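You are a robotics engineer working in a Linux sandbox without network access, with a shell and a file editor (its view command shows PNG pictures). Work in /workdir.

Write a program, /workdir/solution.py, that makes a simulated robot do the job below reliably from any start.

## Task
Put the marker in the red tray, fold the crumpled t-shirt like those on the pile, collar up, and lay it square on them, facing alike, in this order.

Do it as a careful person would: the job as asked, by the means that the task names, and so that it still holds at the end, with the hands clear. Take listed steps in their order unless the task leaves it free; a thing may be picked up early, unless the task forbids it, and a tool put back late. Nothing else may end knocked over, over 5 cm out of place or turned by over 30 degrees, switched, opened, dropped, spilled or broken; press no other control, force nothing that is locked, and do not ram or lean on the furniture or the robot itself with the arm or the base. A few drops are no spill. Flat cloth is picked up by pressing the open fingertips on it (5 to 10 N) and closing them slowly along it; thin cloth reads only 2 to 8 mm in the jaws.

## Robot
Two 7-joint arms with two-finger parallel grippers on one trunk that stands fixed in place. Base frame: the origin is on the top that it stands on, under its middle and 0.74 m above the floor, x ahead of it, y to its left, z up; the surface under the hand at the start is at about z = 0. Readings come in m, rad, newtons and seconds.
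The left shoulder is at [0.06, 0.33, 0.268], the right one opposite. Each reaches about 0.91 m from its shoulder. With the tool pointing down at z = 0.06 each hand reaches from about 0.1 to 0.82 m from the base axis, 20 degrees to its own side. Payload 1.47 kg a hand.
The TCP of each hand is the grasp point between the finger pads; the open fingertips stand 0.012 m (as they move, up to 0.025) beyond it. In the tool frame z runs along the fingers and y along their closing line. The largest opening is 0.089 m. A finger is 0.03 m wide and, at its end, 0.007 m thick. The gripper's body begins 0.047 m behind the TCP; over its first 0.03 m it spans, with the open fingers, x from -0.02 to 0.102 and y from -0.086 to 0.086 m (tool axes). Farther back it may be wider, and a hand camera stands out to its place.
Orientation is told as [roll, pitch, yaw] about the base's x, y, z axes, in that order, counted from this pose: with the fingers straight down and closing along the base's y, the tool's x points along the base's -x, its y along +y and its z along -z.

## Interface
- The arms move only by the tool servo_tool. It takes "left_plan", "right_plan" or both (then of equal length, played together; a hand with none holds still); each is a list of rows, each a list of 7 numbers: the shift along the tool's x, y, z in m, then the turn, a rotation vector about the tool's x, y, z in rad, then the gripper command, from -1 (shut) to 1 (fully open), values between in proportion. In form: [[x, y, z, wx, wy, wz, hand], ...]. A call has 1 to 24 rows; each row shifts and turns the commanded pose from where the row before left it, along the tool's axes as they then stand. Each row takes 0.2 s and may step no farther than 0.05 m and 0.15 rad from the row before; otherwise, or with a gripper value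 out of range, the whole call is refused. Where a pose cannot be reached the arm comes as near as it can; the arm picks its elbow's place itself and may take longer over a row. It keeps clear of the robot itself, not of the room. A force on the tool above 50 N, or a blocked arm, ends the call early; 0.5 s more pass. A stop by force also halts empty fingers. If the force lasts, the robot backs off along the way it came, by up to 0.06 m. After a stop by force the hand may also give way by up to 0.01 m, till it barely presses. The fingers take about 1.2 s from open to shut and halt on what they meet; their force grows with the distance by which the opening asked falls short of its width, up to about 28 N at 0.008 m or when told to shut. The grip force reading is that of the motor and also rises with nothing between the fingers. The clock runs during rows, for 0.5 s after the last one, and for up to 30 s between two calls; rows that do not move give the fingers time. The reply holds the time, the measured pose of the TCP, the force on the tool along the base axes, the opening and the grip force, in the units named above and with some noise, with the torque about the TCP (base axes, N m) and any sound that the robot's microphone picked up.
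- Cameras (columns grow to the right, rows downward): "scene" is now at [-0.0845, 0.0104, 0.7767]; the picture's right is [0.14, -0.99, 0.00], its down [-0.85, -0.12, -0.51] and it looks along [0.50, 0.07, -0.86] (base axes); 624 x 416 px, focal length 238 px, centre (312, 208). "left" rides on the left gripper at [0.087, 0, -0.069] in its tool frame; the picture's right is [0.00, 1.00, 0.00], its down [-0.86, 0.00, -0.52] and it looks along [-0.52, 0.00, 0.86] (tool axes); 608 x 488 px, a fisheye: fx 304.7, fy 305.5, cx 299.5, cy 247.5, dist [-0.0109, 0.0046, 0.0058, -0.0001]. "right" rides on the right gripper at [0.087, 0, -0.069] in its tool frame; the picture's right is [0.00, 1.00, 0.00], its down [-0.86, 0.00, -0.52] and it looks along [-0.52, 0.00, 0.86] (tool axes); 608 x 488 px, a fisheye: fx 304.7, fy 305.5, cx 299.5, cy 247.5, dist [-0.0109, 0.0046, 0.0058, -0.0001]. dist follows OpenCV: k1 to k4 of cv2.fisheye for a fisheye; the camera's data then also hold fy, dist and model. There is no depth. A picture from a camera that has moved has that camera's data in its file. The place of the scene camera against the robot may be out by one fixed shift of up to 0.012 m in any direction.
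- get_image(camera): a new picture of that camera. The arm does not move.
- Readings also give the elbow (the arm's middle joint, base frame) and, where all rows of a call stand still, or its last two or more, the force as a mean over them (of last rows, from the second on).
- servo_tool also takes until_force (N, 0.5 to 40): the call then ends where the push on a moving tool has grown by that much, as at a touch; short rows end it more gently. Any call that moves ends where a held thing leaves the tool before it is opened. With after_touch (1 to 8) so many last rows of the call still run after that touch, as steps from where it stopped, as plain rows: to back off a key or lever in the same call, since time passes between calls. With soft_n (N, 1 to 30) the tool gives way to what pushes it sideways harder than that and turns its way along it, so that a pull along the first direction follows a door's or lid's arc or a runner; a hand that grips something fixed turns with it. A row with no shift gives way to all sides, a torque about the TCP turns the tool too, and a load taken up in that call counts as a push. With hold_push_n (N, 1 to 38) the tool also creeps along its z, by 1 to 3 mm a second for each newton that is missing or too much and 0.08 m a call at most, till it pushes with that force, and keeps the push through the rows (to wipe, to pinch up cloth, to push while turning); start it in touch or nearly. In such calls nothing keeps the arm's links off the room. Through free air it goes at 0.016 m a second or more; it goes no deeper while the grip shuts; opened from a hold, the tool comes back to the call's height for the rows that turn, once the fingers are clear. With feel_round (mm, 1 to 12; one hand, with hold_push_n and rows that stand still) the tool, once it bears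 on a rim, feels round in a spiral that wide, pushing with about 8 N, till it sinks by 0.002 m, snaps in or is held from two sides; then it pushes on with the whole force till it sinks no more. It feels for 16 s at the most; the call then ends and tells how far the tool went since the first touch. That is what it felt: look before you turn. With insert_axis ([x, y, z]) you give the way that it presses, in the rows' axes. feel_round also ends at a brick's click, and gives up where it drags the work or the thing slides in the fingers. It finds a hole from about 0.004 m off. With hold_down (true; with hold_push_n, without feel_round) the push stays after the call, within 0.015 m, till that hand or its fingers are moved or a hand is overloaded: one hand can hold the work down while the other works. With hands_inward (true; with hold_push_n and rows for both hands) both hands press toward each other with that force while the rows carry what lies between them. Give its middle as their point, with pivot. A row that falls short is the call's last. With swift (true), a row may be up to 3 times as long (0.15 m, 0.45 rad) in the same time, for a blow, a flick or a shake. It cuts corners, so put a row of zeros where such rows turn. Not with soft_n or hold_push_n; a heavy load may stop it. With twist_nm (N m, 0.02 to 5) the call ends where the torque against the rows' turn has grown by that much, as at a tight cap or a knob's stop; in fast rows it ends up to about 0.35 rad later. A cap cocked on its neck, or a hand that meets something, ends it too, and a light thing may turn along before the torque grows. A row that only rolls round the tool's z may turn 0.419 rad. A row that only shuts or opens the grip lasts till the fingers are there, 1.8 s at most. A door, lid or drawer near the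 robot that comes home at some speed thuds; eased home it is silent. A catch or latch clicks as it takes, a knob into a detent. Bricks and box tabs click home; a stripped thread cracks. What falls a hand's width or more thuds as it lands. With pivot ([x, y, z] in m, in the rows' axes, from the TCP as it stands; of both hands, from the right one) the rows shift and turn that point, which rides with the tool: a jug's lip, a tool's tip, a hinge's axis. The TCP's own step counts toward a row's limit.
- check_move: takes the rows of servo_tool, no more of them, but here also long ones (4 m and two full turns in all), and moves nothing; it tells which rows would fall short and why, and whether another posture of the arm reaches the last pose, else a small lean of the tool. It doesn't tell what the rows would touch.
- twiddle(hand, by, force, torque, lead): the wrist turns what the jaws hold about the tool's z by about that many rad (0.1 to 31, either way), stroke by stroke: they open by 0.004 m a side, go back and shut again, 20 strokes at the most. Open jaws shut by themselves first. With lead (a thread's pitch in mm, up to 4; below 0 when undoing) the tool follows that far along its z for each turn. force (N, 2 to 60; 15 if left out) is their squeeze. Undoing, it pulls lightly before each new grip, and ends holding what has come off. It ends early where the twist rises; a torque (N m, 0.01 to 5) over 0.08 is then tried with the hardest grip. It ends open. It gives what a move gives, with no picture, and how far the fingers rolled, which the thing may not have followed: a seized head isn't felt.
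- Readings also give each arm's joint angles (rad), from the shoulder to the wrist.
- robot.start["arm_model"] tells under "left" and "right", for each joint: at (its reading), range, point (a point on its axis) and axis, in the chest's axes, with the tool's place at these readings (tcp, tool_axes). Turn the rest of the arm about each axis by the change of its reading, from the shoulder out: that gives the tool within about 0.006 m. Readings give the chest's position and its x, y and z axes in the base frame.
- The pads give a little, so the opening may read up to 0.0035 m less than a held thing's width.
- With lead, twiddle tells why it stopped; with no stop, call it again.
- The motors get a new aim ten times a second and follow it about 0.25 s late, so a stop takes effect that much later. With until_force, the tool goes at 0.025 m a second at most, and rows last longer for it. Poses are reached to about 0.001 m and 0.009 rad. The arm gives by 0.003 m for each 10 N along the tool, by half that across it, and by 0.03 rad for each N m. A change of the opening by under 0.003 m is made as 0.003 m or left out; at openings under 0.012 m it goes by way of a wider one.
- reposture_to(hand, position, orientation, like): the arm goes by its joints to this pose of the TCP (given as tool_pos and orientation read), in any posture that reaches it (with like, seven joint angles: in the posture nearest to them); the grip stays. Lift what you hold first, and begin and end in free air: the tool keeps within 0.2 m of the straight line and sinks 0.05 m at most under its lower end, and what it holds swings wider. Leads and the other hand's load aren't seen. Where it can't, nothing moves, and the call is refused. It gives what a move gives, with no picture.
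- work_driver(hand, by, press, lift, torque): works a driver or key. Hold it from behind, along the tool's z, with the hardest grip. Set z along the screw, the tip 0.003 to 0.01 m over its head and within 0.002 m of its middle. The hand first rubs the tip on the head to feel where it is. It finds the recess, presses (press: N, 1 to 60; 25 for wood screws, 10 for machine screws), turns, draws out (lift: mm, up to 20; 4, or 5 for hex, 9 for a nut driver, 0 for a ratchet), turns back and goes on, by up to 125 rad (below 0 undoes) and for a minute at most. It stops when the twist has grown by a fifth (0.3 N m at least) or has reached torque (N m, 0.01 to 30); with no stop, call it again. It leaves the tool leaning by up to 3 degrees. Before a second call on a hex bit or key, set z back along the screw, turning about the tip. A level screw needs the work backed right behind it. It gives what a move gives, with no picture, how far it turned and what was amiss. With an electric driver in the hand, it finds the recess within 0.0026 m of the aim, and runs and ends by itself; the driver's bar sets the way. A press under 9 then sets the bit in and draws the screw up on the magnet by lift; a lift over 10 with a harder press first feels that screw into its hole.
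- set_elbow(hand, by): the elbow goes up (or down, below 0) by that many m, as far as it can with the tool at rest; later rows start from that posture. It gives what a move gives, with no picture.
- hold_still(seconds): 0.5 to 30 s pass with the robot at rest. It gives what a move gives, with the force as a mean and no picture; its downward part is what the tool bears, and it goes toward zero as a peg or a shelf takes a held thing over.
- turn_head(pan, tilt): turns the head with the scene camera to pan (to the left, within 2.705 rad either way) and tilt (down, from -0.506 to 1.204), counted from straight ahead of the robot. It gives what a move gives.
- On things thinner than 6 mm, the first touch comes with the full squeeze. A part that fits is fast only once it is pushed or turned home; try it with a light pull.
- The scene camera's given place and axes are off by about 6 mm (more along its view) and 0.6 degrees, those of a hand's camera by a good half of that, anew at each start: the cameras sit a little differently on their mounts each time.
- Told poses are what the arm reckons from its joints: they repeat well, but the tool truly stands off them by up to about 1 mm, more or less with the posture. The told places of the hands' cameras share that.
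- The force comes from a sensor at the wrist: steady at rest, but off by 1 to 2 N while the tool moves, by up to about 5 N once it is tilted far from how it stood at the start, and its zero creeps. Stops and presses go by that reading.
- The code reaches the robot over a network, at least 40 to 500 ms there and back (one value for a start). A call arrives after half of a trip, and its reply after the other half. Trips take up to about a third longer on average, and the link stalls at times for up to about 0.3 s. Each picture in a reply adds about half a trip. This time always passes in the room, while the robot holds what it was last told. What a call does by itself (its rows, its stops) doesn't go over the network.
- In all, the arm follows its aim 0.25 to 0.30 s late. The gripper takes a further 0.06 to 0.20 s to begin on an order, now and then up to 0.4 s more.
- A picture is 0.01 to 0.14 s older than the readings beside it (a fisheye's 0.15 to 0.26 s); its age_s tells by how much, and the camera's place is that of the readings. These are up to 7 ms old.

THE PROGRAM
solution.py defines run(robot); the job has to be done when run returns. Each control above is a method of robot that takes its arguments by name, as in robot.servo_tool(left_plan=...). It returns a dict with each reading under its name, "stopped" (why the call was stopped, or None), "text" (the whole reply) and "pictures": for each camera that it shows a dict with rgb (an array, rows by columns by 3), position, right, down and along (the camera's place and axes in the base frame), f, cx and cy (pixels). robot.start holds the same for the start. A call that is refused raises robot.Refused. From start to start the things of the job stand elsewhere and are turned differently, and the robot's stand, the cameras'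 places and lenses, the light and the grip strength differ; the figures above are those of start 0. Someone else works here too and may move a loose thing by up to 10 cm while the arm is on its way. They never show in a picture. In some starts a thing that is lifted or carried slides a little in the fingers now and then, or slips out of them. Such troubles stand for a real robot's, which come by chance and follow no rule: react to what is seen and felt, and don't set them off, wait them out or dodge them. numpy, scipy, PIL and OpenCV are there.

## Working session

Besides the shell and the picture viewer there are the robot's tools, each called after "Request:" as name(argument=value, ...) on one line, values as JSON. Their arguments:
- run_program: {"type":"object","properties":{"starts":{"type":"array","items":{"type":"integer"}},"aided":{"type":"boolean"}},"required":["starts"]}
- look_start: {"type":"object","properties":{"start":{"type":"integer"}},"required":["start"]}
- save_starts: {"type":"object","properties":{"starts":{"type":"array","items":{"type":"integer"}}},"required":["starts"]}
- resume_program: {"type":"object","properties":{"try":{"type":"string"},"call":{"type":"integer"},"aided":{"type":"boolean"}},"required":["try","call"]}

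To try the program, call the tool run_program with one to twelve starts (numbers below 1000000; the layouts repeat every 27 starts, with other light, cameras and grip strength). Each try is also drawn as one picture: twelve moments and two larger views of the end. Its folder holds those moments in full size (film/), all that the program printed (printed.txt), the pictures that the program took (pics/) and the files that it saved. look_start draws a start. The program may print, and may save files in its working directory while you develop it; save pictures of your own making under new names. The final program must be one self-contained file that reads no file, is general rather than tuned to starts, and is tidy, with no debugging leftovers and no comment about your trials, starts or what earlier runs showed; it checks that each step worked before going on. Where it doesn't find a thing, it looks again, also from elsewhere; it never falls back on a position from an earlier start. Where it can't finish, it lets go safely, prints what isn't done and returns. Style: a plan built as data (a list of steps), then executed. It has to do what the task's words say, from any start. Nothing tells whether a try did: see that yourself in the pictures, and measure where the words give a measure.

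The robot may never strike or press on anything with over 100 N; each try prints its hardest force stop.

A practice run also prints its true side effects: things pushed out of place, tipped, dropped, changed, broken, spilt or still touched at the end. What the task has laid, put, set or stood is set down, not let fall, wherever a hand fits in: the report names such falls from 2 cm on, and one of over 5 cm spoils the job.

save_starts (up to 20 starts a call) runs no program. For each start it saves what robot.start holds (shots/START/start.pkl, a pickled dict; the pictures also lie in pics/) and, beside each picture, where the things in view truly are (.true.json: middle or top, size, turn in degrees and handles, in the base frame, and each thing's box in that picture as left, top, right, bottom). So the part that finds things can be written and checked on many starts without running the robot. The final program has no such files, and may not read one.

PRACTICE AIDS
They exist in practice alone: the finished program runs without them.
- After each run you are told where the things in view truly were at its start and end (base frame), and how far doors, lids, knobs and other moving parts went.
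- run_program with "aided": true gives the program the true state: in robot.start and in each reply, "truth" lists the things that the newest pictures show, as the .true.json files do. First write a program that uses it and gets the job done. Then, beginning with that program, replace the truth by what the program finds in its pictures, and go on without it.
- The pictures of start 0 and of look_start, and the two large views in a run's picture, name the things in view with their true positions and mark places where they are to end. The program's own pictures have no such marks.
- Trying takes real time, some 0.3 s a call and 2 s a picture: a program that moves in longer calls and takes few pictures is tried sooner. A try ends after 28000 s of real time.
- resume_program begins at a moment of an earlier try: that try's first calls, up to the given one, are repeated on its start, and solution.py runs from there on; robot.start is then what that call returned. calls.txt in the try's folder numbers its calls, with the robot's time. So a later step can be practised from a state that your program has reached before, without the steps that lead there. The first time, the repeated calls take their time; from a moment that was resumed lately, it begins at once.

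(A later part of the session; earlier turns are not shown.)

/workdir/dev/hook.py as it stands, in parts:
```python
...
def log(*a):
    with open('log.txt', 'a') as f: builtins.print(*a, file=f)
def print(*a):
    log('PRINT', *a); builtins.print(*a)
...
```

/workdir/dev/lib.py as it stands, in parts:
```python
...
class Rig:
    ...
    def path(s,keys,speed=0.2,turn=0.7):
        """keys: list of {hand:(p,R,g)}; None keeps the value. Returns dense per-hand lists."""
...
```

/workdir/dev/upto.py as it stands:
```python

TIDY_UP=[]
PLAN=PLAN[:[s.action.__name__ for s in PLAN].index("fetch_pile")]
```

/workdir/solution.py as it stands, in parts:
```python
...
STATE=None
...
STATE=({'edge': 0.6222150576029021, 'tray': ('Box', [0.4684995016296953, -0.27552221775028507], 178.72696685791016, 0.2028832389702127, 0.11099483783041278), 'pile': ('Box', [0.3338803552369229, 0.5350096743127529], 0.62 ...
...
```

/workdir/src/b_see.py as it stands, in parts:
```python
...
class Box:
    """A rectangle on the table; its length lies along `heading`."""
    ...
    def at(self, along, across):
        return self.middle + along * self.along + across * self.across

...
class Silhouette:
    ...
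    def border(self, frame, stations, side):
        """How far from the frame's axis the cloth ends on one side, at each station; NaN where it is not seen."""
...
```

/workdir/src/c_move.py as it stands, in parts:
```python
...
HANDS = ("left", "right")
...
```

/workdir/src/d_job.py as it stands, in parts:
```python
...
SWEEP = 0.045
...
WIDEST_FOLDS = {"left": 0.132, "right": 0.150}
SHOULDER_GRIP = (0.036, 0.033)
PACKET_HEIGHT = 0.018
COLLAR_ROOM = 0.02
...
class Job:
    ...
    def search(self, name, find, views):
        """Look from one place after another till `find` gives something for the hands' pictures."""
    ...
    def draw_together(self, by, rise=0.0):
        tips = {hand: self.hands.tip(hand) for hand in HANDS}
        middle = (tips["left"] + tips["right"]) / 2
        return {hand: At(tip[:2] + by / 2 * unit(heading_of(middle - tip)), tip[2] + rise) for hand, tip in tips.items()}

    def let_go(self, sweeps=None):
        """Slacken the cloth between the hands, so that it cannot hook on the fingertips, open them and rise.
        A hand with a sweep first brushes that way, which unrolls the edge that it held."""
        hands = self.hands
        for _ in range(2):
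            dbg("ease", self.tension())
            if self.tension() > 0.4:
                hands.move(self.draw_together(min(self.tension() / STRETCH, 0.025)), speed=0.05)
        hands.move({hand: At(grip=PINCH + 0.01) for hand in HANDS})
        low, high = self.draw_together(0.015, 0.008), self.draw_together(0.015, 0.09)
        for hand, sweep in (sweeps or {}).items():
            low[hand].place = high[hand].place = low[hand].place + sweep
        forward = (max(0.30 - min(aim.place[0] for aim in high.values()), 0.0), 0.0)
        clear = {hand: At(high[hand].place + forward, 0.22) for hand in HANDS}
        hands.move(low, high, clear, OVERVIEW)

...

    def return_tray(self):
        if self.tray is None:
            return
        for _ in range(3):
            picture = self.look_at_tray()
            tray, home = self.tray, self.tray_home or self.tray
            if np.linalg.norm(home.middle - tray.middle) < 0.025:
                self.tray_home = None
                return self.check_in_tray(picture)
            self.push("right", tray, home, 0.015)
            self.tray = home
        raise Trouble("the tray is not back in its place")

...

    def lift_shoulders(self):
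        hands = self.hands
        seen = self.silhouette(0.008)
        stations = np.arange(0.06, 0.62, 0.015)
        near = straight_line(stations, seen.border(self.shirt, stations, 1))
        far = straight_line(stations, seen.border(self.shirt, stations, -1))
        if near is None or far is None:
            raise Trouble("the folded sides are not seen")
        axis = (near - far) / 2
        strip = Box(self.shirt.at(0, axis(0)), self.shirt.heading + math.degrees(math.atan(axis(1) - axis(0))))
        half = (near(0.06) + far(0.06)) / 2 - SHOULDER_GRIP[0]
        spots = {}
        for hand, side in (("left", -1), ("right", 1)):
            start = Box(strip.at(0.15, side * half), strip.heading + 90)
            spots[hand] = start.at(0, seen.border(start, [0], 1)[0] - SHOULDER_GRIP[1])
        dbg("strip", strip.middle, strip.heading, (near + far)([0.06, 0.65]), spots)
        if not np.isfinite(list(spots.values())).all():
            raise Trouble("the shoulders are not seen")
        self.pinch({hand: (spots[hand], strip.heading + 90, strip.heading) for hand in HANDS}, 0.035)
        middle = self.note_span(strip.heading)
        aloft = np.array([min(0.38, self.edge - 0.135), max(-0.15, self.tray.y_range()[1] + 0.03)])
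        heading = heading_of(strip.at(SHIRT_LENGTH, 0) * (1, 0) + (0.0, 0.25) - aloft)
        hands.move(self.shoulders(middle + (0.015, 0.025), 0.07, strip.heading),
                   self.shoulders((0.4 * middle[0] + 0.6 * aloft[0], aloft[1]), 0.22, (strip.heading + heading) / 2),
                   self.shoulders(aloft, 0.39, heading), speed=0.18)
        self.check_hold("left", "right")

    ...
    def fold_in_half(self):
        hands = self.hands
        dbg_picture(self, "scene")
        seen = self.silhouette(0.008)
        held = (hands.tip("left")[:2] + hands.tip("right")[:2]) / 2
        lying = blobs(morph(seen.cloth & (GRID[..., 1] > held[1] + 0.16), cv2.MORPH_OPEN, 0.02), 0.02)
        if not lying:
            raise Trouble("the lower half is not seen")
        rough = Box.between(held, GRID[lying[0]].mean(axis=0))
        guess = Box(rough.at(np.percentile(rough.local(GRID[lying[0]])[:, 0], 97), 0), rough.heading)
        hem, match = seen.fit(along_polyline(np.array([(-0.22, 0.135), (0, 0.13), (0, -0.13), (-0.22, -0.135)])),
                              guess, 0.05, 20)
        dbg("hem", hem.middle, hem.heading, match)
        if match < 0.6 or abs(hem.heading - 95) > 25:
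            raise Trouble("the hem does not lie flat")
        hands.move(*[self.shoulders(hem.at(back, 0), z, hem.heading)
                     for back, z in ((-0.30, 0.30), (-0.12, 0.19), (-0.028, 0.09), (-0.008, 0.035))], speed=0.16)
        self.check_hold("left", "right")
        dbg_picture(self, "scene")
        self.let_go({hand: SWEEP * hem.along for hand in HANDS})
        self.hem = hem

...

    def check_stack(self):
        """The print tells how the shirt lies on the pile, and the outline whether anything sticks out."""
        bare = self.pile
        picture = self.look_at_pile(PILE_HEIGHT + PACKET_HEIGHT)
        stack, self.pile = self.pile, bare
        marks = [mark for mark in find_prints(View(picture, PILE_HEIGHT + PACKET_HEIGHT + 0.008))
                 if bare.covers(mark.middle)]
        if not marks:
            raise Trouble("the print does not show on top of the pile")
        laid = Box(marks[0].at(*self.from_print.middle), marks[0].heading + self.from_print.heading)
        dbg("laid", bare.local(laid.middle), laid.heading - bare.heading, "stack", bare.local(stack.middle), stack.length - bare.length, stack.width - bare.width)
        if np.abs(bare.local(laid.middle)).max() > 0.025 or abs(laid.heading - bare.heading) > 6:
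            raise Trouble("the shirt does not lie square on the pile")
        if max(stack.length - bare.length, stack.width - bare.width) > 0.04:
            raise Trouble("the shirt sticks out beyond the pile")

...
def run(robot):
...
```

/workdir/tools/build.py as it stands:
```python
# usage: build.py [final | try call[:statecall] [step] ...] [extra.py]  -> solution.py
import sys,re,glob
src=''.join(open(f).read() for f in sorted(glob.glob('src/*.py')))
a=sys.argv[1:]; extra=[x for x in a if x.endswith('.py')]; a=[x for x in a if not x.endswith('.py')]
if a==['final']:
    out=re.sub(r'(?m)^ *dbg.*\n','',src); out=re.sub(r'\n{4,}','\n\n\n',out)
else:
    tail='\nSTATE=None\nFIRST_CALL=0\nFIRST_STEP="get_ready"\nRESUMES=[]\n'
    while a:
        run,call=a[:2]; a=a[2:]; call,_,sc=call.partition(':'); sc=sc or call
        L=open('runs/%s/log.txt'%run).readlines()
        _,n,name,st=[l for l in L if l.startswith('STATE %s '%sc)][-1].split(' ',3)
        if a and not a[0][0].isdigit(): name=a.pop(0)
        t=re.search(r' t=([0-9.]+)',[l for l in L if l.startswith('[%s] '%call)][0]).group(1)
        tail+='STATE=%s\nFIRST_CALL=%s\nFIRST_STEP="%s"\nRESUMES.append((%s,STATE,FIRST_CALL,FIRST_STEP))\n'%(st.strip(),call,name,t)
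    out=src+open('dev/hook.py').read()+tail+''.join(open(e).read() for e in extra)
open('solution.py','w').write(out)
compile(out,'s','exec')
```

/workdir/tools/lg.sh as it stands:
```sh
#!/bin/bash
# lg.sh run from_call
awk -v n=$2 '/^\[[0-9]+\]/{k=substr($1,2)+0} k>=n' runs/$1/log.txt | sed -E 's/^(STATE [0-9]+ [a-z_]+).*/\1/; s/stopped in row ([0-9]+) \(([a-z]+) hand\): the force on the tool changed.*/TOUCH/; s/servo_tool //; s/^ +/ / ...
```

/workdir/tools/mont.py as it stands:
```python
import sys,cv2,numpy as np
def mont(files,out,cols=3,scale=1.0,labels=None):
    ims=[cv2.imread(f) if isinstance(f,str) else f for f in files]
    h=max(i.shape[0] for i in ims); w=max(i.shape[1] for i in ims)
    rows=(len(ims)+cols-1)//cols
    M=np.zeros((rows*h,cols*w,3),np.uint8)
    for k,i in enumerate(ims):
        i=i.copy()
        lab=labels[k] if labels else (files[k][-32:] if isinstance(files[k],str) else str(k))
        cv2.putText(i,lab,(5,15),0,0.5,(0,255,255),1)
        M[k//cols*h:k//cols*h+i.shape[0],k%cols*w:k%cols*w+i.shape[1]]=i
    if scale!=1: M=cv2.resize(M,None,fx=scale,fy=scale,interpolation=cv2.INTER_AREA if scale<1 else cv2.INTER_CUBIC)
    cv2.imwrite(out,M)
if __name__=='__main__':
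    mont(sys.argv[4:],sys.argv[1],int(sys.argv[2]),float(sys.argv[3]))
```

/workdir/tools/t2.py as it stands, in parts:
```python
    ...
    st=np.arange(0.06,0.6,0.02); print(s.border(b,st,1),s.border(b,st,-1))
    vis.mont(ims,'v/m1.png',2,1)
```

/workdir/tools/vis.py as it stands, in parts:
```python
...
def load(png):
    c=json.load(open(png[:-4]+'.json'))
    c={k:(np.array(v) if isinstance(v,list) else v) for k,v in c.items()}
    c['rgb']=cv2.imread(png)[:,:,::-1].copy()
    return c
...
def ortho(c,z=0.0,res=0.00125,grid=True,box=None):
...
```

View /workdir/v/a.png

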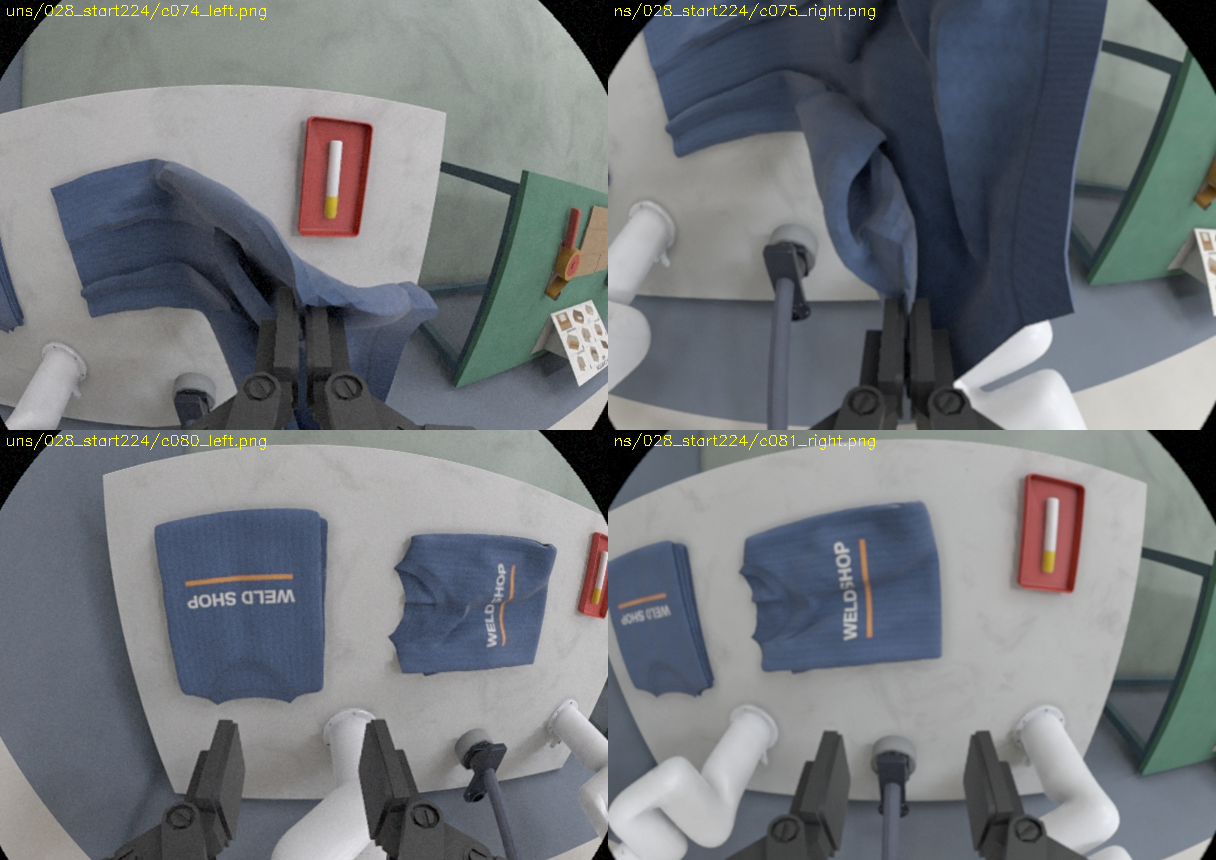

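```bash
cd /workdir; echo 'SHOULDER_GRIP=(0.013,0.026)' > /tmp/p.py; python3 tools/build.py 027_start224 65 dev/upto.py /tmp/p.py
cat > tools/hf.sh <<'E'
#!/bin/bash
# half-fold report of the newest run (or $1)
R=${1:-$(ls runs | tail -1)}; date
awk '/^STATE [0-9]+ lift_shoulders/{p=1} /^STATE [0-9]+ fetch/{p=0} p' runs/$R/log.txt | grep -E "^ +[lr] |PRINT (strip|hem|pack|miss|ease|Could)" | sed -E 's/ q .*//; s/\] \[[^]]*\] F/] F/; s/ +/ /g' | cut -c1-120
python3 - $R <<'P'
import sys,glob,re; sys.path.insert(0,'tools')
from vis import *
R='runs/'+sys.argv[1]; t=open(R+'/log.txt').read()
def after(step,cam):
    n=int(re.findall(r'STATE (\d+) '+step,t)[0]); return sorted(x for x in glob.glob(R+'/c*_%s.png'%cam) if int(re.search(r'c(\d+)_',x).group(1))>n)[0]
def br(i): return np.clip(255*(i/255.)**0.7,0,255).astype(np.uint8)
ims=[br(cv2.imread(after('fold_in_half',c))[:430]) for c in('left','right')]+[br(ortho(load(after('measure_packet',c)),0.018,res=0.00085,box=[0.17,0.535,-0.17,0.346]))[:430,:608] for c in('left','right')]
ims=[cv2.copyMakeBorder(i,0,430-i.shape[0],0,608-i.shape[1],cv2.BORDER_CONSTANT) for i in ims]
mont(ims,'v/a.png',2,1)
P
E
chmod +x tools/hf.sh
```

```text
(no output)
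```

Request:
resume_program(try="027_start224", call=65)

```text
start 224: the program ran to its end; ended at 159 s after 16 calls; force stops 0; side effects: none; picture: runs/029_start224/film.png
truly, at the start (base frame, m): marker middle [0.555, 0.329, 0.01], turned 90.0 degrees; red tray top [0.474, -0.277, 0.004], turned 89.0 degrees; blue work t-shirt middle [0.402, 0.104, 0.02], its own corners (two of the hem, then the upper outer ends) [[0.478, -0.149, 0.01], [0.417, 0.045, 0.001], [0.383, 0.145, 0.02], [0.412, -0.161, 0.006]], the middle of its top edge [0.374, 0.058, 0.002], 25% lying open; red tray middle [0.474, -0.277, 0.013], turned 89.0 degrees; folded blue t-shirt middle [0.327, 0.539, 0.029], turned 91.0 degrees; folded blue t-shirt middle [0.321, 0.533, 0.01], turned 89.0 degrees
truly, at the end (base frame, m): marker middle [0.472, -0.275, 0.014], turned -180.0 degrees; red tray top [0.474, -0.277, 0.004], turned 89.0 degrees; blue work t-shirt middle [0.354, 0.074, 0.015], its own corners (two of the hem, then the upper outer ends) [[0.264, 0.208, 0.006], [0.372, 0.208, 0.01], [0.485, 0.091, 0.009], [0.271, 0.1, 0.039]], the middle of its top edge [0.349, 0.253, 0.002], 27% lying open; folded blue t-shirt middle [0.326, 0.539, 0.029], turned 91.0 degrees
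Done: the marker is in the tray, and the shirt lies folded on the pile.
```

```bash
cd /workdir; tools/hf.sh
```

```text
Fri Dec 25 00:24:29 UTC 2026
PRINT strip [ 0.2584 -0.1657] 82.30357903381055 [0.2646 0.2633] {'left': array([ 0.3839, -0.1282]), 'right': array([ 0.1
 l [0.3842, -0.1288, 0.0608] F [-0.3, 0.1, -0.1] w 0.0408
 r [0.1476, -0.0963, 0.0604] F [-0.2, -0.6, 0.3] w 0.0405
 l [0.3849, -0.1291, 0.0289] F [0.4, -0.1, 1.8] w 0.0381
 r [0.148, -0.0963, 0.0291] F [0.1, -1.0, 2.4] w 0.0405
 l [0.3845, -0.1287, 0.029] F [-0.3, 0.3, 2.6] w 0.0048
 r [0.1477, -0.0961, 0.0295] F [0.2, -1.3, 6.0] w 0.0041
 l [0.4966, -0.1341, 0.4136] F [-0.5, 0.1, -0.3] w 0.0044
 r [0.264, -0.155, 0.4132] F [0.7, -0.4, -0.7] w 0.0037
PRINT hem [0.3449 0.2093] 94.36087679586643 1.0
 l [0.4661, 0.2115, 0.0601] F [-0.3, -0.5, 0.4] w 0.0044
 r [0.2236, 0.192, 0.0587] F [0.5, -0.6, 0.6] w 0.0037
PRINT ease 0.39510486127317423
PRINT ease 0.39510486127317423
 l [0.4665, 0.2111, 0.0593] F [0.2, -0.1, 0.1] w 0.0496
 r [0.2234, 0.192, 0.0592] F [0.1, -0.2, 0.0] w 0.0496
 l [0.3987, 0.4403, 0.4444] F [0.2, 0.0, 0.0] w 0.0496
 r [0.3785, -0.0302, 0.4445] F [0.2, -0.3, 0.0] w 0.0496
PRINT packet [0.3539 0.0899] -85.67095418947716 0.35240000000000005 0.2713777777777778
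```

View /workdir/v/a.png

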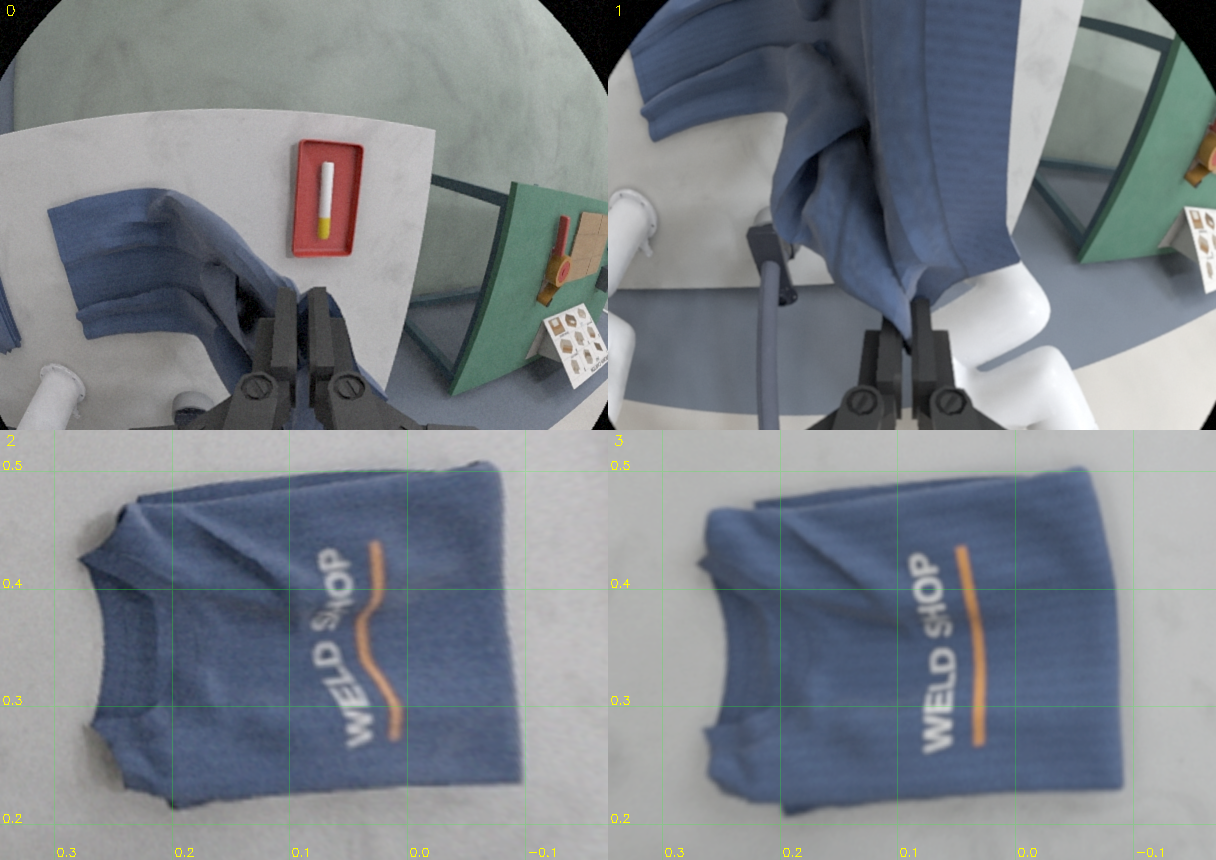

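```bash
cd /workdir; python3 - <<'E'
s=open('src/d_job.py').read()
def rep(a,b):
    global s
    assert s.count(a)==1,(s.count(a),a); s=s.replace(a,b)
rep('SHOULDER_GRIP = (0.036, 0.033)\n','SHOULDER_GRIP = (0.014, 0.026)\n')
rep('''        half = (near(0.06) + far(0.06)) / 2 - SHOULDER_GRIP[0]
''','')
rep('''            start = Box(strip.at(0.15, side * half), strip.heading + 90)
''','''            fold = np.median(seen.border(strip, [0.06, 0.07, 0.08], side))
            start = Box(strip.at(0.15, side * (fold - SHOULDER_GRIP[0])), strip.heading + 90)
''')
rep('''    def lift_shoulders(self):
''','''    def lift_shoulders(self):
        """Pinch the shoulders right on the side folds, where the fingers catch the flap and the body alike."""
''')
rep('''    def let_go(self, sweeps=None):''','''    def let_go(self, sweeps=None, slack=0.015, rise=0.008):''')
rep('''self.draw_together(0.015, 0.008), self.draw_together(0.015, 0.09)''','''self.draw_together(slack, rise), self.draw_together(slack, 0.09)''')
rep('''(-0.028, 0.09), (-0.008, 0.035))]''','''(-0.028, 0.085), (-0.008, 0.026))]''')
rep('''self.let_go({hand: SWEEP * hem.along for hand in HANDS})''','''self.let_go({hand: SWEEP * hem.along for hand in HANDS}, slack=0.0, rise=-0.004)''')
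open('src/d_job.py','w').write(s)
E
echo 'TIDY_UP=[]' > /tmp/p.py; python3 tools/build.py 027_start224 65 /tmp/p.py
cat > tools/fin.py <<'E'
# final views of runs: fin.py run...
import sys,glob,re; sys.path.insert(0,'tools')
from vis import *
def br(i): return np.clip(255*(i/255.)**0.7,0,255).astype(np.uint8)
ims=[];lab=[]
for r in sys.argv[1:]:
    R='runs/'+r; t=open(R+'/log.txt').read()
    def after(step,cam,k=0):
        n=re.findall(r'STATE (\d+) '+step,t)
        fs=sorted(x for x in glob.glob(R+'/c*_%s.png'%cam) if n and int(re.search(r'c(\d+)_',x).group(1))>int(n[0]))
        return fs[k] if fs else None
    for step,cam,z,box,k in (('lift_shoulders','right',0.006,[0.06,0.54,-0.2,0.4],0),('measure_packet','right',0.018,[0.12,0.6,-0.18,0.3],0),('check_stack','left',0.06,None,0),('return_tray','right',0.06,None,0)):
        f=after(step,cam,k)
        if f and box is None:
            p=load(f); c=re.findall(r'PRINT pile \[ *([\d.]+) +([\d.]+)',t[:t.index(f[-14:-4].lstrip('/'))])[-1]; c=[float(v) for v in c]; box=[c[0]-0.24,c[0]+0.24,c[1]-0.22,c[1]+0.22]
        im=br(ortho(load(f),z,res=0.0011,box=box)) if f else np.zeros((436,400,3),np.uint8)
        ims.append(im[:436])
    ims[-4:]=[np.hstack([cv2.copyMakeBorder(i,0,436-i.shape[0],0,4,cv2.BORDER_CONSTANT) for i in ims[-4:-1]])]; lab.append(r)
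w=max(i.shape[1] for i in ims); ims=[cv2.copyMakeBorder(i,0,0,0,w-i.shape[1],cv2.BORDER_CONSTANT) for i in ims]
mont(ims,'v/m1.png',1,1,labels=lab)
E
sed -i "s/,('return_tray','right',0.06,None,0)):/):/; s/ims\[-4:\]=/ims[-3:]=/; s/for i in ims\[-4:-1\]/for i in ims[-3:]/" tools/fin.py; python3 tools/fin.py 027_start224
```

```text
(no output)
```

Request:
resume_program(try="027_start224", call=65)

```text
start 224: the program ran to its end; ended at 232 s after 48 calls; force stops 0; side effects: shirt pile was pushed out of place; picture: runs/030_start224/film.png
truly, at the start (base frame, m): marker middle [0.555, 0.329, 0.01], turned 90.0 degrees; red tray top [0.474, -0.277, 0.004], turned 89.0 degrees; blue work t-shirt middle [0.402, 0.104, 0.02], its own corners (two of the hem, then the upper outer ends) [[0.478, -0.149, 0.01], [0.417, 0.045, 0.001], [0.383, 0.145, 0.02], [0.412, -0.161, 0.006]], the middle of its top edge [0.374, 0.058, 0.002], 25% lying open; red tray middle [0.474, -0.277, 0.013], turned 89.0 degrees; folded blue t-shirt middle [0.327, 0.539, 0.029], turned 91.0 degrees; folded blue t-shirt middle [0.321, 0.533, 0.01], turned 89.0 degrees
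truly, at the end (base frame, m): marker middle [0.472, -0.275, 0.014], turned -180.0 degrees; red tray top [0.474, -0.277, 0.004], turned 89.0 degrees; blue work t-shirt middle [0.416, 0.414, 0.052], its own corners (two of the hem, then the upper outer ends) [[0.276, 0.343, 0.045], [0.281, 0.451, 0.052], [0.398, 0.533, 0.049], [0.406, 0.281, 0.051]], the middle of its top edge [0.238, 0.433, 0.041], 28% lying open; folded blue t-shirt middle [0.389, 0.425, 0.029], turned 91.0 degrees; folded blue t-shirt middle [0.384, 0.419, 0.01], turned 88.0 degrees
Could not draw the pile within reach: a move was stopped: stopped in row 16 (left hand): the arm was blocked (forearm on something outside); the commanded pose is now the measured one.
Done: the marker is in the tray, and the shirt lies folded on the pile.
```

```bash
cd /workdir; R=$(ls runs | tail -1); grep -E "PRINT (pack|laid|edges|Could|ease)" runs/$R/log.txt; tools/lg.sh $R 66 | grep -A2 -E "rows=(1|2) " | grep -oE "^\[[0-9]+\]|w [0-9.]+" | tr '\n' ' '; python3 tools/fin.py 027_start224 $R
```

```text
PRINT ease 0.7621810946092535
PRINT ease -0.27596239372402187
PRINT packet [0.3528 0.0847] -82.4544535677827 0.35340000000000005 0.27156666666666673
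PRINT Could not draw the pile within reach: a move was stopped: stopped in row 16 (left hand): the arm was blocked (forearm on something outside); the commanded pose is now the measured one.
PRINT edges -0.09225280143344669 {'left': array([0.138, 0.132, 0.132]), 'right': array([0.138, 0.135, 0.135])}
PRINT laid [0.0051 0.0039] -0.019111625044388347 stack [ 0.0064 -0.011 ] 0.0031260000000000177 0.010000000000000009
[71] w 0.0061 w 0.0041 [78] w 0.0048 w 0.0037 [79] w 0.0496 w 0.0496 [86] w 0.0884 w 0.0496 [98] w 0.0496 w 0.0496 [103] w 0.0065 w 0.0088 [109] w 0.05 w 0.05 [112] w 0.0887 [113] 
```

View /workdir/v/m1.png

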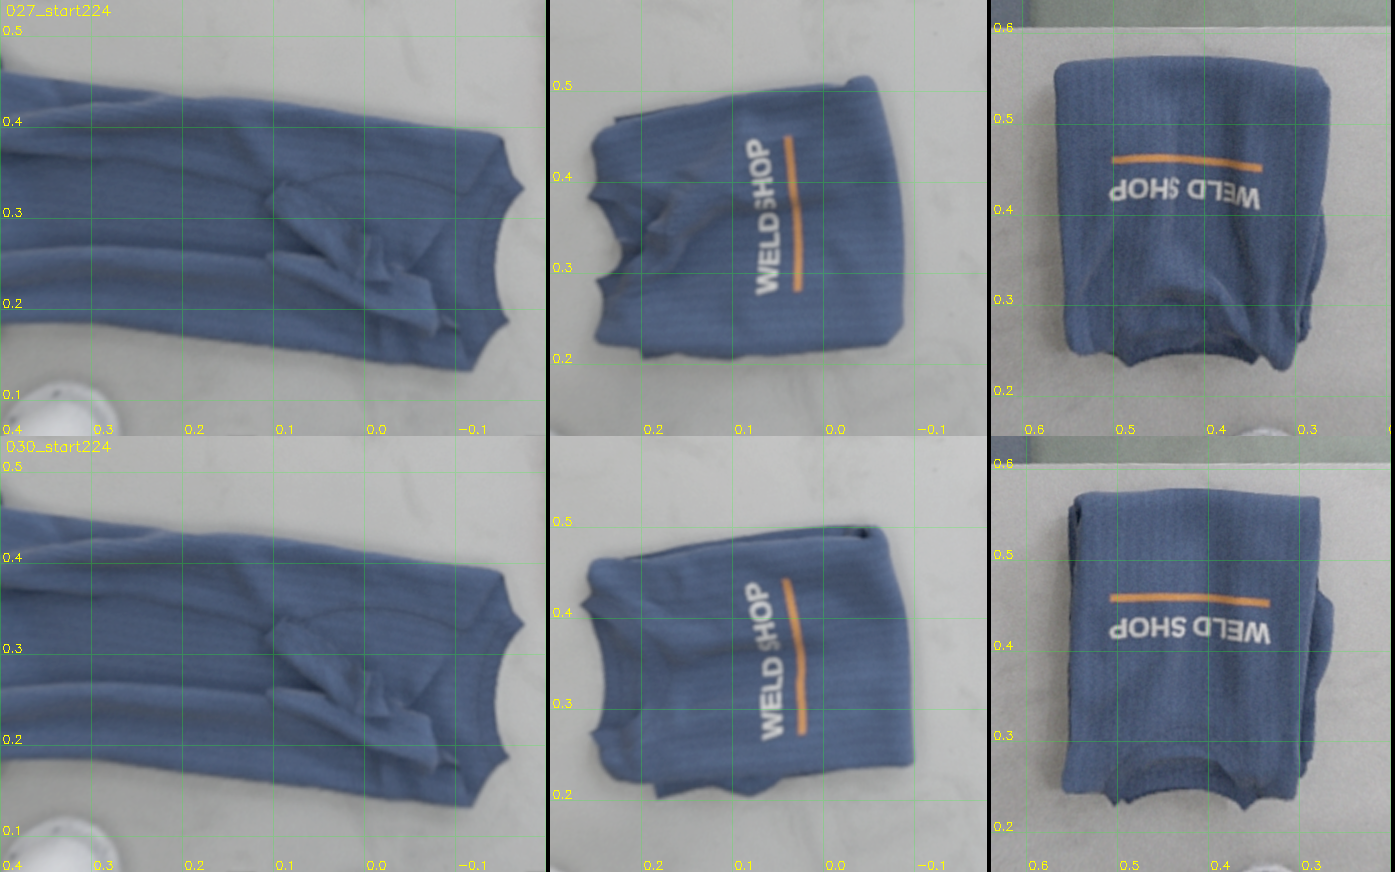

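```bash
cd /workdir; awk '/^STATE [0-9]+ fetch_pile/{p=1} /^STATE [0-9]+ take_packet/{p=0} p' runs/030_start224/log.txt | cut -c1-200 | sed -E 's/^(STATE [0-9]+ [a-z_]+).*/\1/'; echo; grep -B3 "^STATE 80 measure" runs/030_start224/log.txt | cut -c1-200;  awk '/^STATE [0-9]+ fetch_pile/{p=1} /^STATE [0-9]+ take_packet/{p=0} p' runs/027_start224/log.txt | cut -c1-200 | sed -E 's/^(STATE [0-9]+ [a-z_]+).*/\1/'; grep -n "wall" -i dev/*.txt src/*.py | head
```

```text
STATE 82 fetch_pile
[83] servo_tool rows=3 t=163.9 real=273 
      l [0.3521, 0.5347, 0.4444] [0.0, 4.0, 180.0] F [0.2, 0.5, 0.0] w 0.0884 q [0.24, -0.5, -0.58, 1.8, -0.25, 1.7, -0.34] E -0.033
[84] pic c084_left 0.187
PRINT pile [0.3332 0.5393] 1.1691393852233887 0.34368872109033477 0.27582011859241184
[85] servo_tool rows=16 t=169.2 real=281 stopped in row 16 (left hand): the arm was blocked (forearm on something outside); the commanded pose is now the measured one
      l [0.2403, 0.7117, 0.1217] [0.0, 0.0, 91.0] F [0.2, -0.1, 0.0] w 0.0884 q [0.52, -0.87, -1.5, 2.29, -0.97, 1.18, -1.98] E -0.1051
PRINT Could not draw the pile within reach: a move was stopped: stopped in row 16 (left hand): the arm was blocked (forearm on something outside); the commanded pose is now the measured one.
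[86] servo_tool rows=1 t=170.2 real=282 
      l [0.2403, 0.7117, 0.1217] [0.0, 0.0, 91.0] F [0.3, -0.1, 0.1] w 0.0884 q [0.52, -0.87, -1.5, 2.29, -0.97, 1.18, -1.98] E -0.1051
      r [0.3805, -0.0309, 0.4434] [-0.0, 3.0, 180.0] F [0.1, -0.4, 0.3] w 0.0496 q [0.7, -0.1, 0.06, 1.54, -0.02, 1.66, 0.76] E 0.0759
[87] servo_tool rows=4 t=171.9 real=284 
      l [0.2401, 0.7117, 0.2753] [0.0, 0.0, 91.0] F [0.1, -0.2, -0.3] w 0.0884 q [0.44, -0.81, -1.16, 2.05, -0.73, 1.51, -2.08] E -0.099
      r [0.3823, -0.0306, 0.4437] [-0.0, 0.0, 180.0] F [0.2, -0.4, -0.1] w 0.0496 q [0.69, -0.06, 0.05, 1.48, 0.0, 1.71, 0.75] E 0.085
STATE 87 fetch_pile
[88] servo_tool rows=12 t=175.0 real=287 
      l [0.3512, 0.5392, 0.4449] [0.0, 4.0, -180.0] F [0.3, 0.2, -0.2] w 0.0884 q [0.11, -0.46, -0.52, 1.79, -0.2, 1.69, -0.4] E -0.026
[89] pic c089_left 0.17
PRINT pile [0.333  0.5382] 1.0322446823120117 0.34403415938154636 0.27716222065085133
[90] servo_tool rows=16 t=179.7 real=294 
      l [0.237, 0.7096, 0.0648] [0.0, 0.0, 91.0] F [0.0, -0.3, 0.1] w 0.0884 q [0.6, -0.81, -1.7, 2.34, -1.03, 1.0, -1.97] E -0.0891
[91] servo_tool rows=3 t=182.3 real=296 
      l [0.2372, 0.7098, 0.0201] [0.0, 0.0, 91.0] F [0.0, -0.2, -0.1] w 0.0884 q [0.7, -0.85, -1.85, 2.34, -1.14, 0.92, -1.91] E -0.0831
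[92] servo_tool rows=12 t=185.5 real=302 
      l [0.3068, 0.5815, 0.02] [0.0, 0.0, 90.0] F [-0.2, 0.5, 0.1] w 0.0884 q [0.82, -0.76, -1.74, 2.57, -1.16, 0.83, -1.55] E -0.0442
[93] servo_tool rows=6 t=187.5 real=305 
      l [0.3069, 0.6015, 0.1601] [0.0, 0.0, 90.0] F [0.2, 0.1, -0.1] w 0.0884 q [0.52, -0.82, -1.21, 2.45, -0.82, 1.2, -1.75] E -0.091
[94] servo_tool rows=12 t=190.7 real=308 
      l [0.4182, 0.4279, 0.4454] [0.0, 4.0, -180.0] F [0.1, 0.0, -0.3] w 0.0884 q [0.36, -0.4, -0.46, 1.77, -0.17, 1.66, -0.09] E 0.0021
[95] pic c095_left 0.186
PRINT pile [0.396 0.419] 0.0 0.3440000000000003 0.28200000000000025

[80] servo_tool rows=16 t=161.6 real=267 
      l [0.3986, 0.44, 0.4447] [0.0, 2.0, -180.0] F [0.1, -0.3, -0.1] w 0.0496 q [0.31, -0.42, -0.44, 1.78, -0.17, 1.71, -0.13] E -0.005
      r [0.3804, -0.0316, 0.4436] [-0.0, 3.0, 180.0] F [0.1, -0.4, 0.1] w 0.0496 q [0.7, -0.1, 0.06, 1.54, -0.02, 1.66, 0.76] E 0.075
STATE 80 measure_packet ({'edge': 0.6222150576029021, 'tray': ('Box', [0.4684995016296953, -0.27552221775028507], 178.72696685791016, 0.2028832389702127, 0.11099483783041278), 'pile': ('Box', [0.33388
STATE 81 fetch_pile
[82] servo_tool rows=3 t=164.3 real=824 
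      l [0.3504, 0.5363, 0.4433] [0.0, 4.0, 180.0] F [0.0, 0.0, 0.1] w 0.0887 q [-0.37, -0.4, -0.2, 1.81, -0.04, 1.66, -0.56] E -0.0051
[83] pic c083_left 0.186
PRINT pile [0.3333 0.5392] 1.2188751697540283 0.3436056391185995 0.27580991882035055
[84] servo_tool rows=16 t=168.9 real=829 
      l [0.2411, 0.7103, 0.0635] [0.0, 0.0, 91.0] F [0.1, 0.0, -0.1] w 0.0887 q [-0.22, 0.22, -0.9, 2.41, 0.29, 0.62, -2.89] E 0.144
[85] servo_tool rows=3 t=171.5 real=831 
      l [0.2412, 0.7101, 0.0183] [0.0, 0.0, 91.0] F [0.0, -0.1, 0.1] w 0.0887 q [-0.4, 0.34, -0.68, 2.41, 0.45, 0.51, -3.0] E 0.1719
[86] servo_tool rows=12 t=174.7 real=834 
      l [0.3121, 0.5751, 0.0183] [0.0, 0.0, 90.0] F [0.0, 0.5, 0.1] w 0.0887 q [-0.12, 0.11, -0.62, 2.68, 0.17, 0.38, -2.46] E 0.1301
[87] servo_tool rows=6 t=176.8 real=837 
      l [0.3116, 0.5956, 0.1589] [0.0, 0.0, 90.0] F [-0.1, 0.1, -0.1] w 0.0887 q [-0.18, -0.31, -0.61, 2.51, -0.23, 0.9, -2.2] E 0.006
[88] servo_tool rows=12 t=180.0 real=839 
      l [0.4163, 0.4234, 0.4436] [0.0, 4.0, -180.0] F [0.0, 0.0, 0.0] w 0.0887 q [-0.3, -0.35, 0.02, 1.79, 0.03, 1.64, -0.27] E 0.0102
[89] pic c089_left 0.175
PRINT pile [0.396 0.414] 0.0 0.3440000000000003 0.28000000000000025
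dev/c_move_v6.txt:27:    off the wall behind the robot."""
src/c_move.py:26:    """The lean nearest to `wish` that keeps the wrist within reach and the elbow off the wall behind the robot."""
```

```bash
cd /workdir; cat > tools/elb.py <<'E'
import sys,re,os
import numpy as np
for r in sys.argv[1:]:
    step=None; out={}; n=0
    for l in open('runs/%s/log.txt'%r):
        if l.startswith('STATE'): step=l.split()[2]
        m=re.match(r'\[(\d+)\]',l)
        if m: n=m.group(1)
        m=re.match(r' +([lr]) .* q (\[.*\]) E (\S+)',l)
        if m:
            q=eval(m.group(2)); e=float(m.group(3))
            if e<-0.06: out.setdefault(step,[]).append('%s%s:E%.3f'%(m.group(1),n,e))
            if abs(q[6])>2.8: out.setdefault(step,[]).append('%s%s:q7=%.2f'%(m.group(1),n,q[6]))
        if 'SHORT' in l: out.setdefault(step,[]).append('SHORT%s'%n)
    print(r,out)
E
python3 tools/elb.py $(ls runs | grep -E "^0(2[0-9]|30)" | while read r; do [ -f runs/$r/log.txt ] && echo $r; done); sed -n 1,80p dev/lib.py
```

```text
020_start14 {'spread': ['l44:E-0.067', 'l45:E-0.063']}
020_start6 {'fold_far_side': ['r57:q7=2.99', 'r58:q7=2.99']}
021_start14 {'fetch_pile': ['l76:q7=-3.02', 'l77:q7=-3.00'], 'lay_packet': ['SHORT98', 'SHORT98']}
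022_start14 {'fetch_pile': ['l76:q7=-3.06', 'l77:q7=-3.07']}
023_start100 {}
023_start101 {}
023_start102 {}
023_start103 {}
023_start104 {}
023_start105 {}
023_start106 {}
023_start107 {}
023_start108 {}
023_start109 {}
023_start110 {}
023_start111 {}
024_start34 {'fold_far_side': ['r59:q7=2.94', 'r60:q7=2.93'], 'fetch_pile': ['l81:q7=-3.00', 'l82:q7=-2.95']}
024_start47 {'shake_out': ['r30:E-0.089', 'r32:E-0.093'], 'spread': ['l46:E-0.074', 'l47:E-0.062'], 'fold_far_side': ['r71:q7=3.02', 'r72:q7=3.03', 'r73:q7=3.03'], 'fetch_pile': ['l94:E-0.191', 'l95:E-0.199', 'l96:E-0.169', 'l97:E-0.197'], 'lay_packet': ['l116:E-0.097']}
025_start31 {'shake_out': ['r40:E-0.088', 'r42:E-0.091'], 'spread': ['l56:E-0.060'], 'fetch_pile': ['l106:q7=-2.92', 'l107:q7=-2.97']}
025_start42 {'shake_out': ['r40:E-0.060'], 'fetch_pile': ['l91:E-0.122', 'l92:E-0.097', 'l93:E-0.082', 'l94:E-0.128']}
026_start42 {}
027_start223 {'lift_shoulders': ['SHORT75', 'SHORT75', 'SHORT77']}
027_start224 {'spread': ['l50:E-0.064', 'l51:E-0.064'], 'fetch_pile': ['l84:q7=-2.89', 'l85:q7=-3.00']}
028_start224 {}
029_start224 {}
030_start224 {'fetch_pile': ['l85:E-0.105', 'l86:E-0.105', 'l87:E-0.099', 'l90:E-0.089', 'l91:E-0.083', 'l93:E-0.091']}
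import math, time, json
import numpy as np
import cv2
from scipy.spatial.transform import Rotation as Rot

HANDS=('left','right')
MODEL={'left': {'at': [1.39085, -0.88366, -0.76306, 2.20749, -0.56566, 1.64253, -2.34136], 'range': [[-3.05433, 3.05433], [-2.02458, 2.05949], [-3.05433, 3.05433], [-0.05236, 3.15905], [-3.05433, 3.05433], [-1.65806, 3.10669], [-3.05433, 3.05433]], 'point': [[0.06, 0.33, 0.0], [0.06, 0.33, 0.0], [0.0195, 0.5529, 0.1859], [0.0595, 0.5357, 0.2152], [0.324, 0.323, 0.3052], [0.324, 0.323, 0.3052], [0.377, 0.2685, 0.2082]], 'axis': [[0.0, 0.0, -1.0], [0.9839, 0.179, 0.0], [0.1383, -0.7606, -0.6343], [0.6325, 0.5607, -0.5343], [-0.695, 0.7154, -0.0721], [0.7172, 0.6968, 0.0004], [-0.0005, 0.0, 1.0]], 'slides': [False, False, False, False, False, False, False], 'tcp': [0.3771, 0.2685, 0.0584], 'tool_axes': [[-1.0, -0.0004, -0.0005], [-0.0004, 1.0, 0.0], [0.0005, 0.0, -1.0]]}, 'right': {'at': [0.63111, -0.16197, 0.07034, 1.9696, 0.01134, 1.33413, -2.4459], 'range': [[-3.05433, 3.05433], [-2.02458, 2.05949], [-3.05433, 3.05433], [-0.05236, 3.15905], [-3.05433, 3.05433], [-1.65806, 3.10669], [-3.05433, 3.05433]], 'point': [[0.06, -0.33, 0.0], [0.06, -0.33, 0.0], [0.0219, -0.3579, 0.2892], [0.0614, -0.3244, 0.2976], [0.3299, -0.0981, 0.2924], [0.3299, -0.0981, 0.2924], [0.3881, -0.0494, 0.1954]], 'axis': [[0.0, 0.0, 1.0], [-0.59, 0.8074, 0.0], [-0.1301, -0.0951, 0.9869], [-0.6445, 0.7645, -0.0113], [0.7448, 0.6244, -0.2351], [-0.6425, 0.7663, -0.0003], [-0.0003, -0.0007, -1.0]], 'slides': [False, False, False, False, False, False, False], 'tcp': [0.3881, -0.0495, 0.0456], 'tool_axes': [[-1.0, -0.002, 0.0003], [-0.002, 1.0, -0.0007], [-0.0003, -0.0007, -1.0]]}}
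def log(*a):
    with open('log.txt','a') as f: print(*a,file=f)
DOWN=np.diag([-1.0,1.0,-1.0])
def ori(yaw=0.0,lean=0.0,toward=0.0):
    """yaw about z (deg); then the fingers lean by `lean` deg so that they point toward heading `toward`."""
    t=math.radians(toward)
    ax=np.array([math.sin(t),-math.cos(t),0.0])
    return Rot.from_rotvec(ax*math.radians(lean)).as_matrix()@Rot.from_euler('z',yaw,degrees=True).as_matrix()@DOWN
def rpy(R): return Rot.from_matrix(R@DOWN.T).as_euler('xyz')
def from_rpy(a): return Rot.from_euler('xyz',a).as_matrix()@DOWN
def gcmd(w): return float(np.clip(2*w/0.089-1,-1,1))

class Rig:
    def __init__(s,robot):
        s.robot=robot; s.p={}; s.R={}; s.g={}; s.n=0; s.t0=time.time()
        s.take(robot.start)
        for h in HANDS:
            w=robot.start[h+'_gripper_width']
            s.g[h]=gcmd(w) if w>0.015 else -1.0
    def take(s,r,sync=False):
        s.n+=1
        if 'left_tool_pos' in r:
            s.last=r
            for h in HANDS:
                p=np.array(r[h+'_tool_pos'],float); R=from_rpy(r[h+'_orientation'])
                if h not in s.p or sync or r['stopped'] or np.linalg.norm(p-s.p[h])>0.012 or Rot.from_matrix(R.T@s.R[h]).magnitude()>0.1:
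                    if h in s.p and not sync and not r['stopped']: log('SHORT',h,p,s.p[h])
                    s.p[h]=p; s.R[h]=R
        return r
    def status(s,tag=''):
        r=s.last
        log('[%d] %s t=%.1f real=%.0f stop=%s'%(s.n-1,tag,r['clock'],time.time()-s.t0,(r['stopped'] or '')[:70]))
        for h in HANDS:
            log('    ',h[0],r[h+'_tool_pos'],np.round(np.degrees(r[h+'_orientation'])).tolist(),'F',r[h+'_contact_force'],'w',r[h+'_gripper_width'],r[h+'_finger_force'],'q',np.round(r[h+'_joint angles'],2).tolist())
    def path(s,keys,speed=0.2,turn=0.7):
        """keys: list of {hand:(p,R,g)}; None keeps the value. Returns dense per-hand lists."""
        hands=[h for h in HANDS if any(h in k for k in keys)]
        cur={h:(s.p[h],s.R[h],s.g[h]) for h in hands}
        out={h:[] for h in hands}
        for k in keys:
            nxt={}; n=k.get('rows',1); v=k.get('speed',speed)
            for h in hands:
                t=tuple(k.get(h,()))+(None,)*3
                nxt[h]=tuple(cur[h][i] if t[i] is None else (np.array(t[i],float) if i<2 else t[i]) for i in range(3))
                d=np.linalg.norm(nxt[h][0]-cur[h][0]); a=Rot.from_matrix(cur[h][1].T@nxt[h][1]).magnitude()
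                n=max(n,math.ceil(d/(v*0.2)-1e-6),math.ceil(a/(turn*0.2)-1e-6))
            for h in hands:
                w=Rot.from_matrix(cur[h][1].T@nxt[h][1]).as_rotvec()
                for i in range(1,n+1):
                    f=i/n
                    out[h].append((cur[h][0]+f*(nxt[h][0]-cur[h][0]),cur[h][1]@Rot.from_rotvec(w*f).as_matrix(),cur[h][2]+f*(nxt[h][2]-cur[h][2])))
            cur=nxt
        return out
    def rows(s,h,seq,p,R):
        rows=[]
        for q,Q,g in seq:
            rows.append([*map(float,R.T@(q-p)),*map(float,Rot.from_matrix(R.T@Q).as_rotvec()),float(g)])
            p,R=q,Q
        return rows
    def move(s,*keys,speed=0.2,turn=0.65,**kw):
        out=s.path(keys,speed,turn)
        n=len(next(iter(out.values())))
        calls=math.ceil(n/24); per=math.ceil(n/calls)
        for i in range(0,n,per):
            plans={}
            for h,seq in out.items():
                rows=s.rows(h,seq[i:i+per],s.p[h],s.R[h])
                lim=3 if kw.get('swift') else 1
                if np.linalg.norm(rows[0][:3])>0.0495*lim or np.linalg.norm(rows[0][3:6])>0.149*lim:
                    print('LAG',h,rows[0]); return s.last
                plans[h+'_plan']=rows
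                s.p[h],s.R[h],s.g[h]=seq[i:i+per][-1]
            r=s.take(s.robot.servo_tool(**plans,**kw))
```

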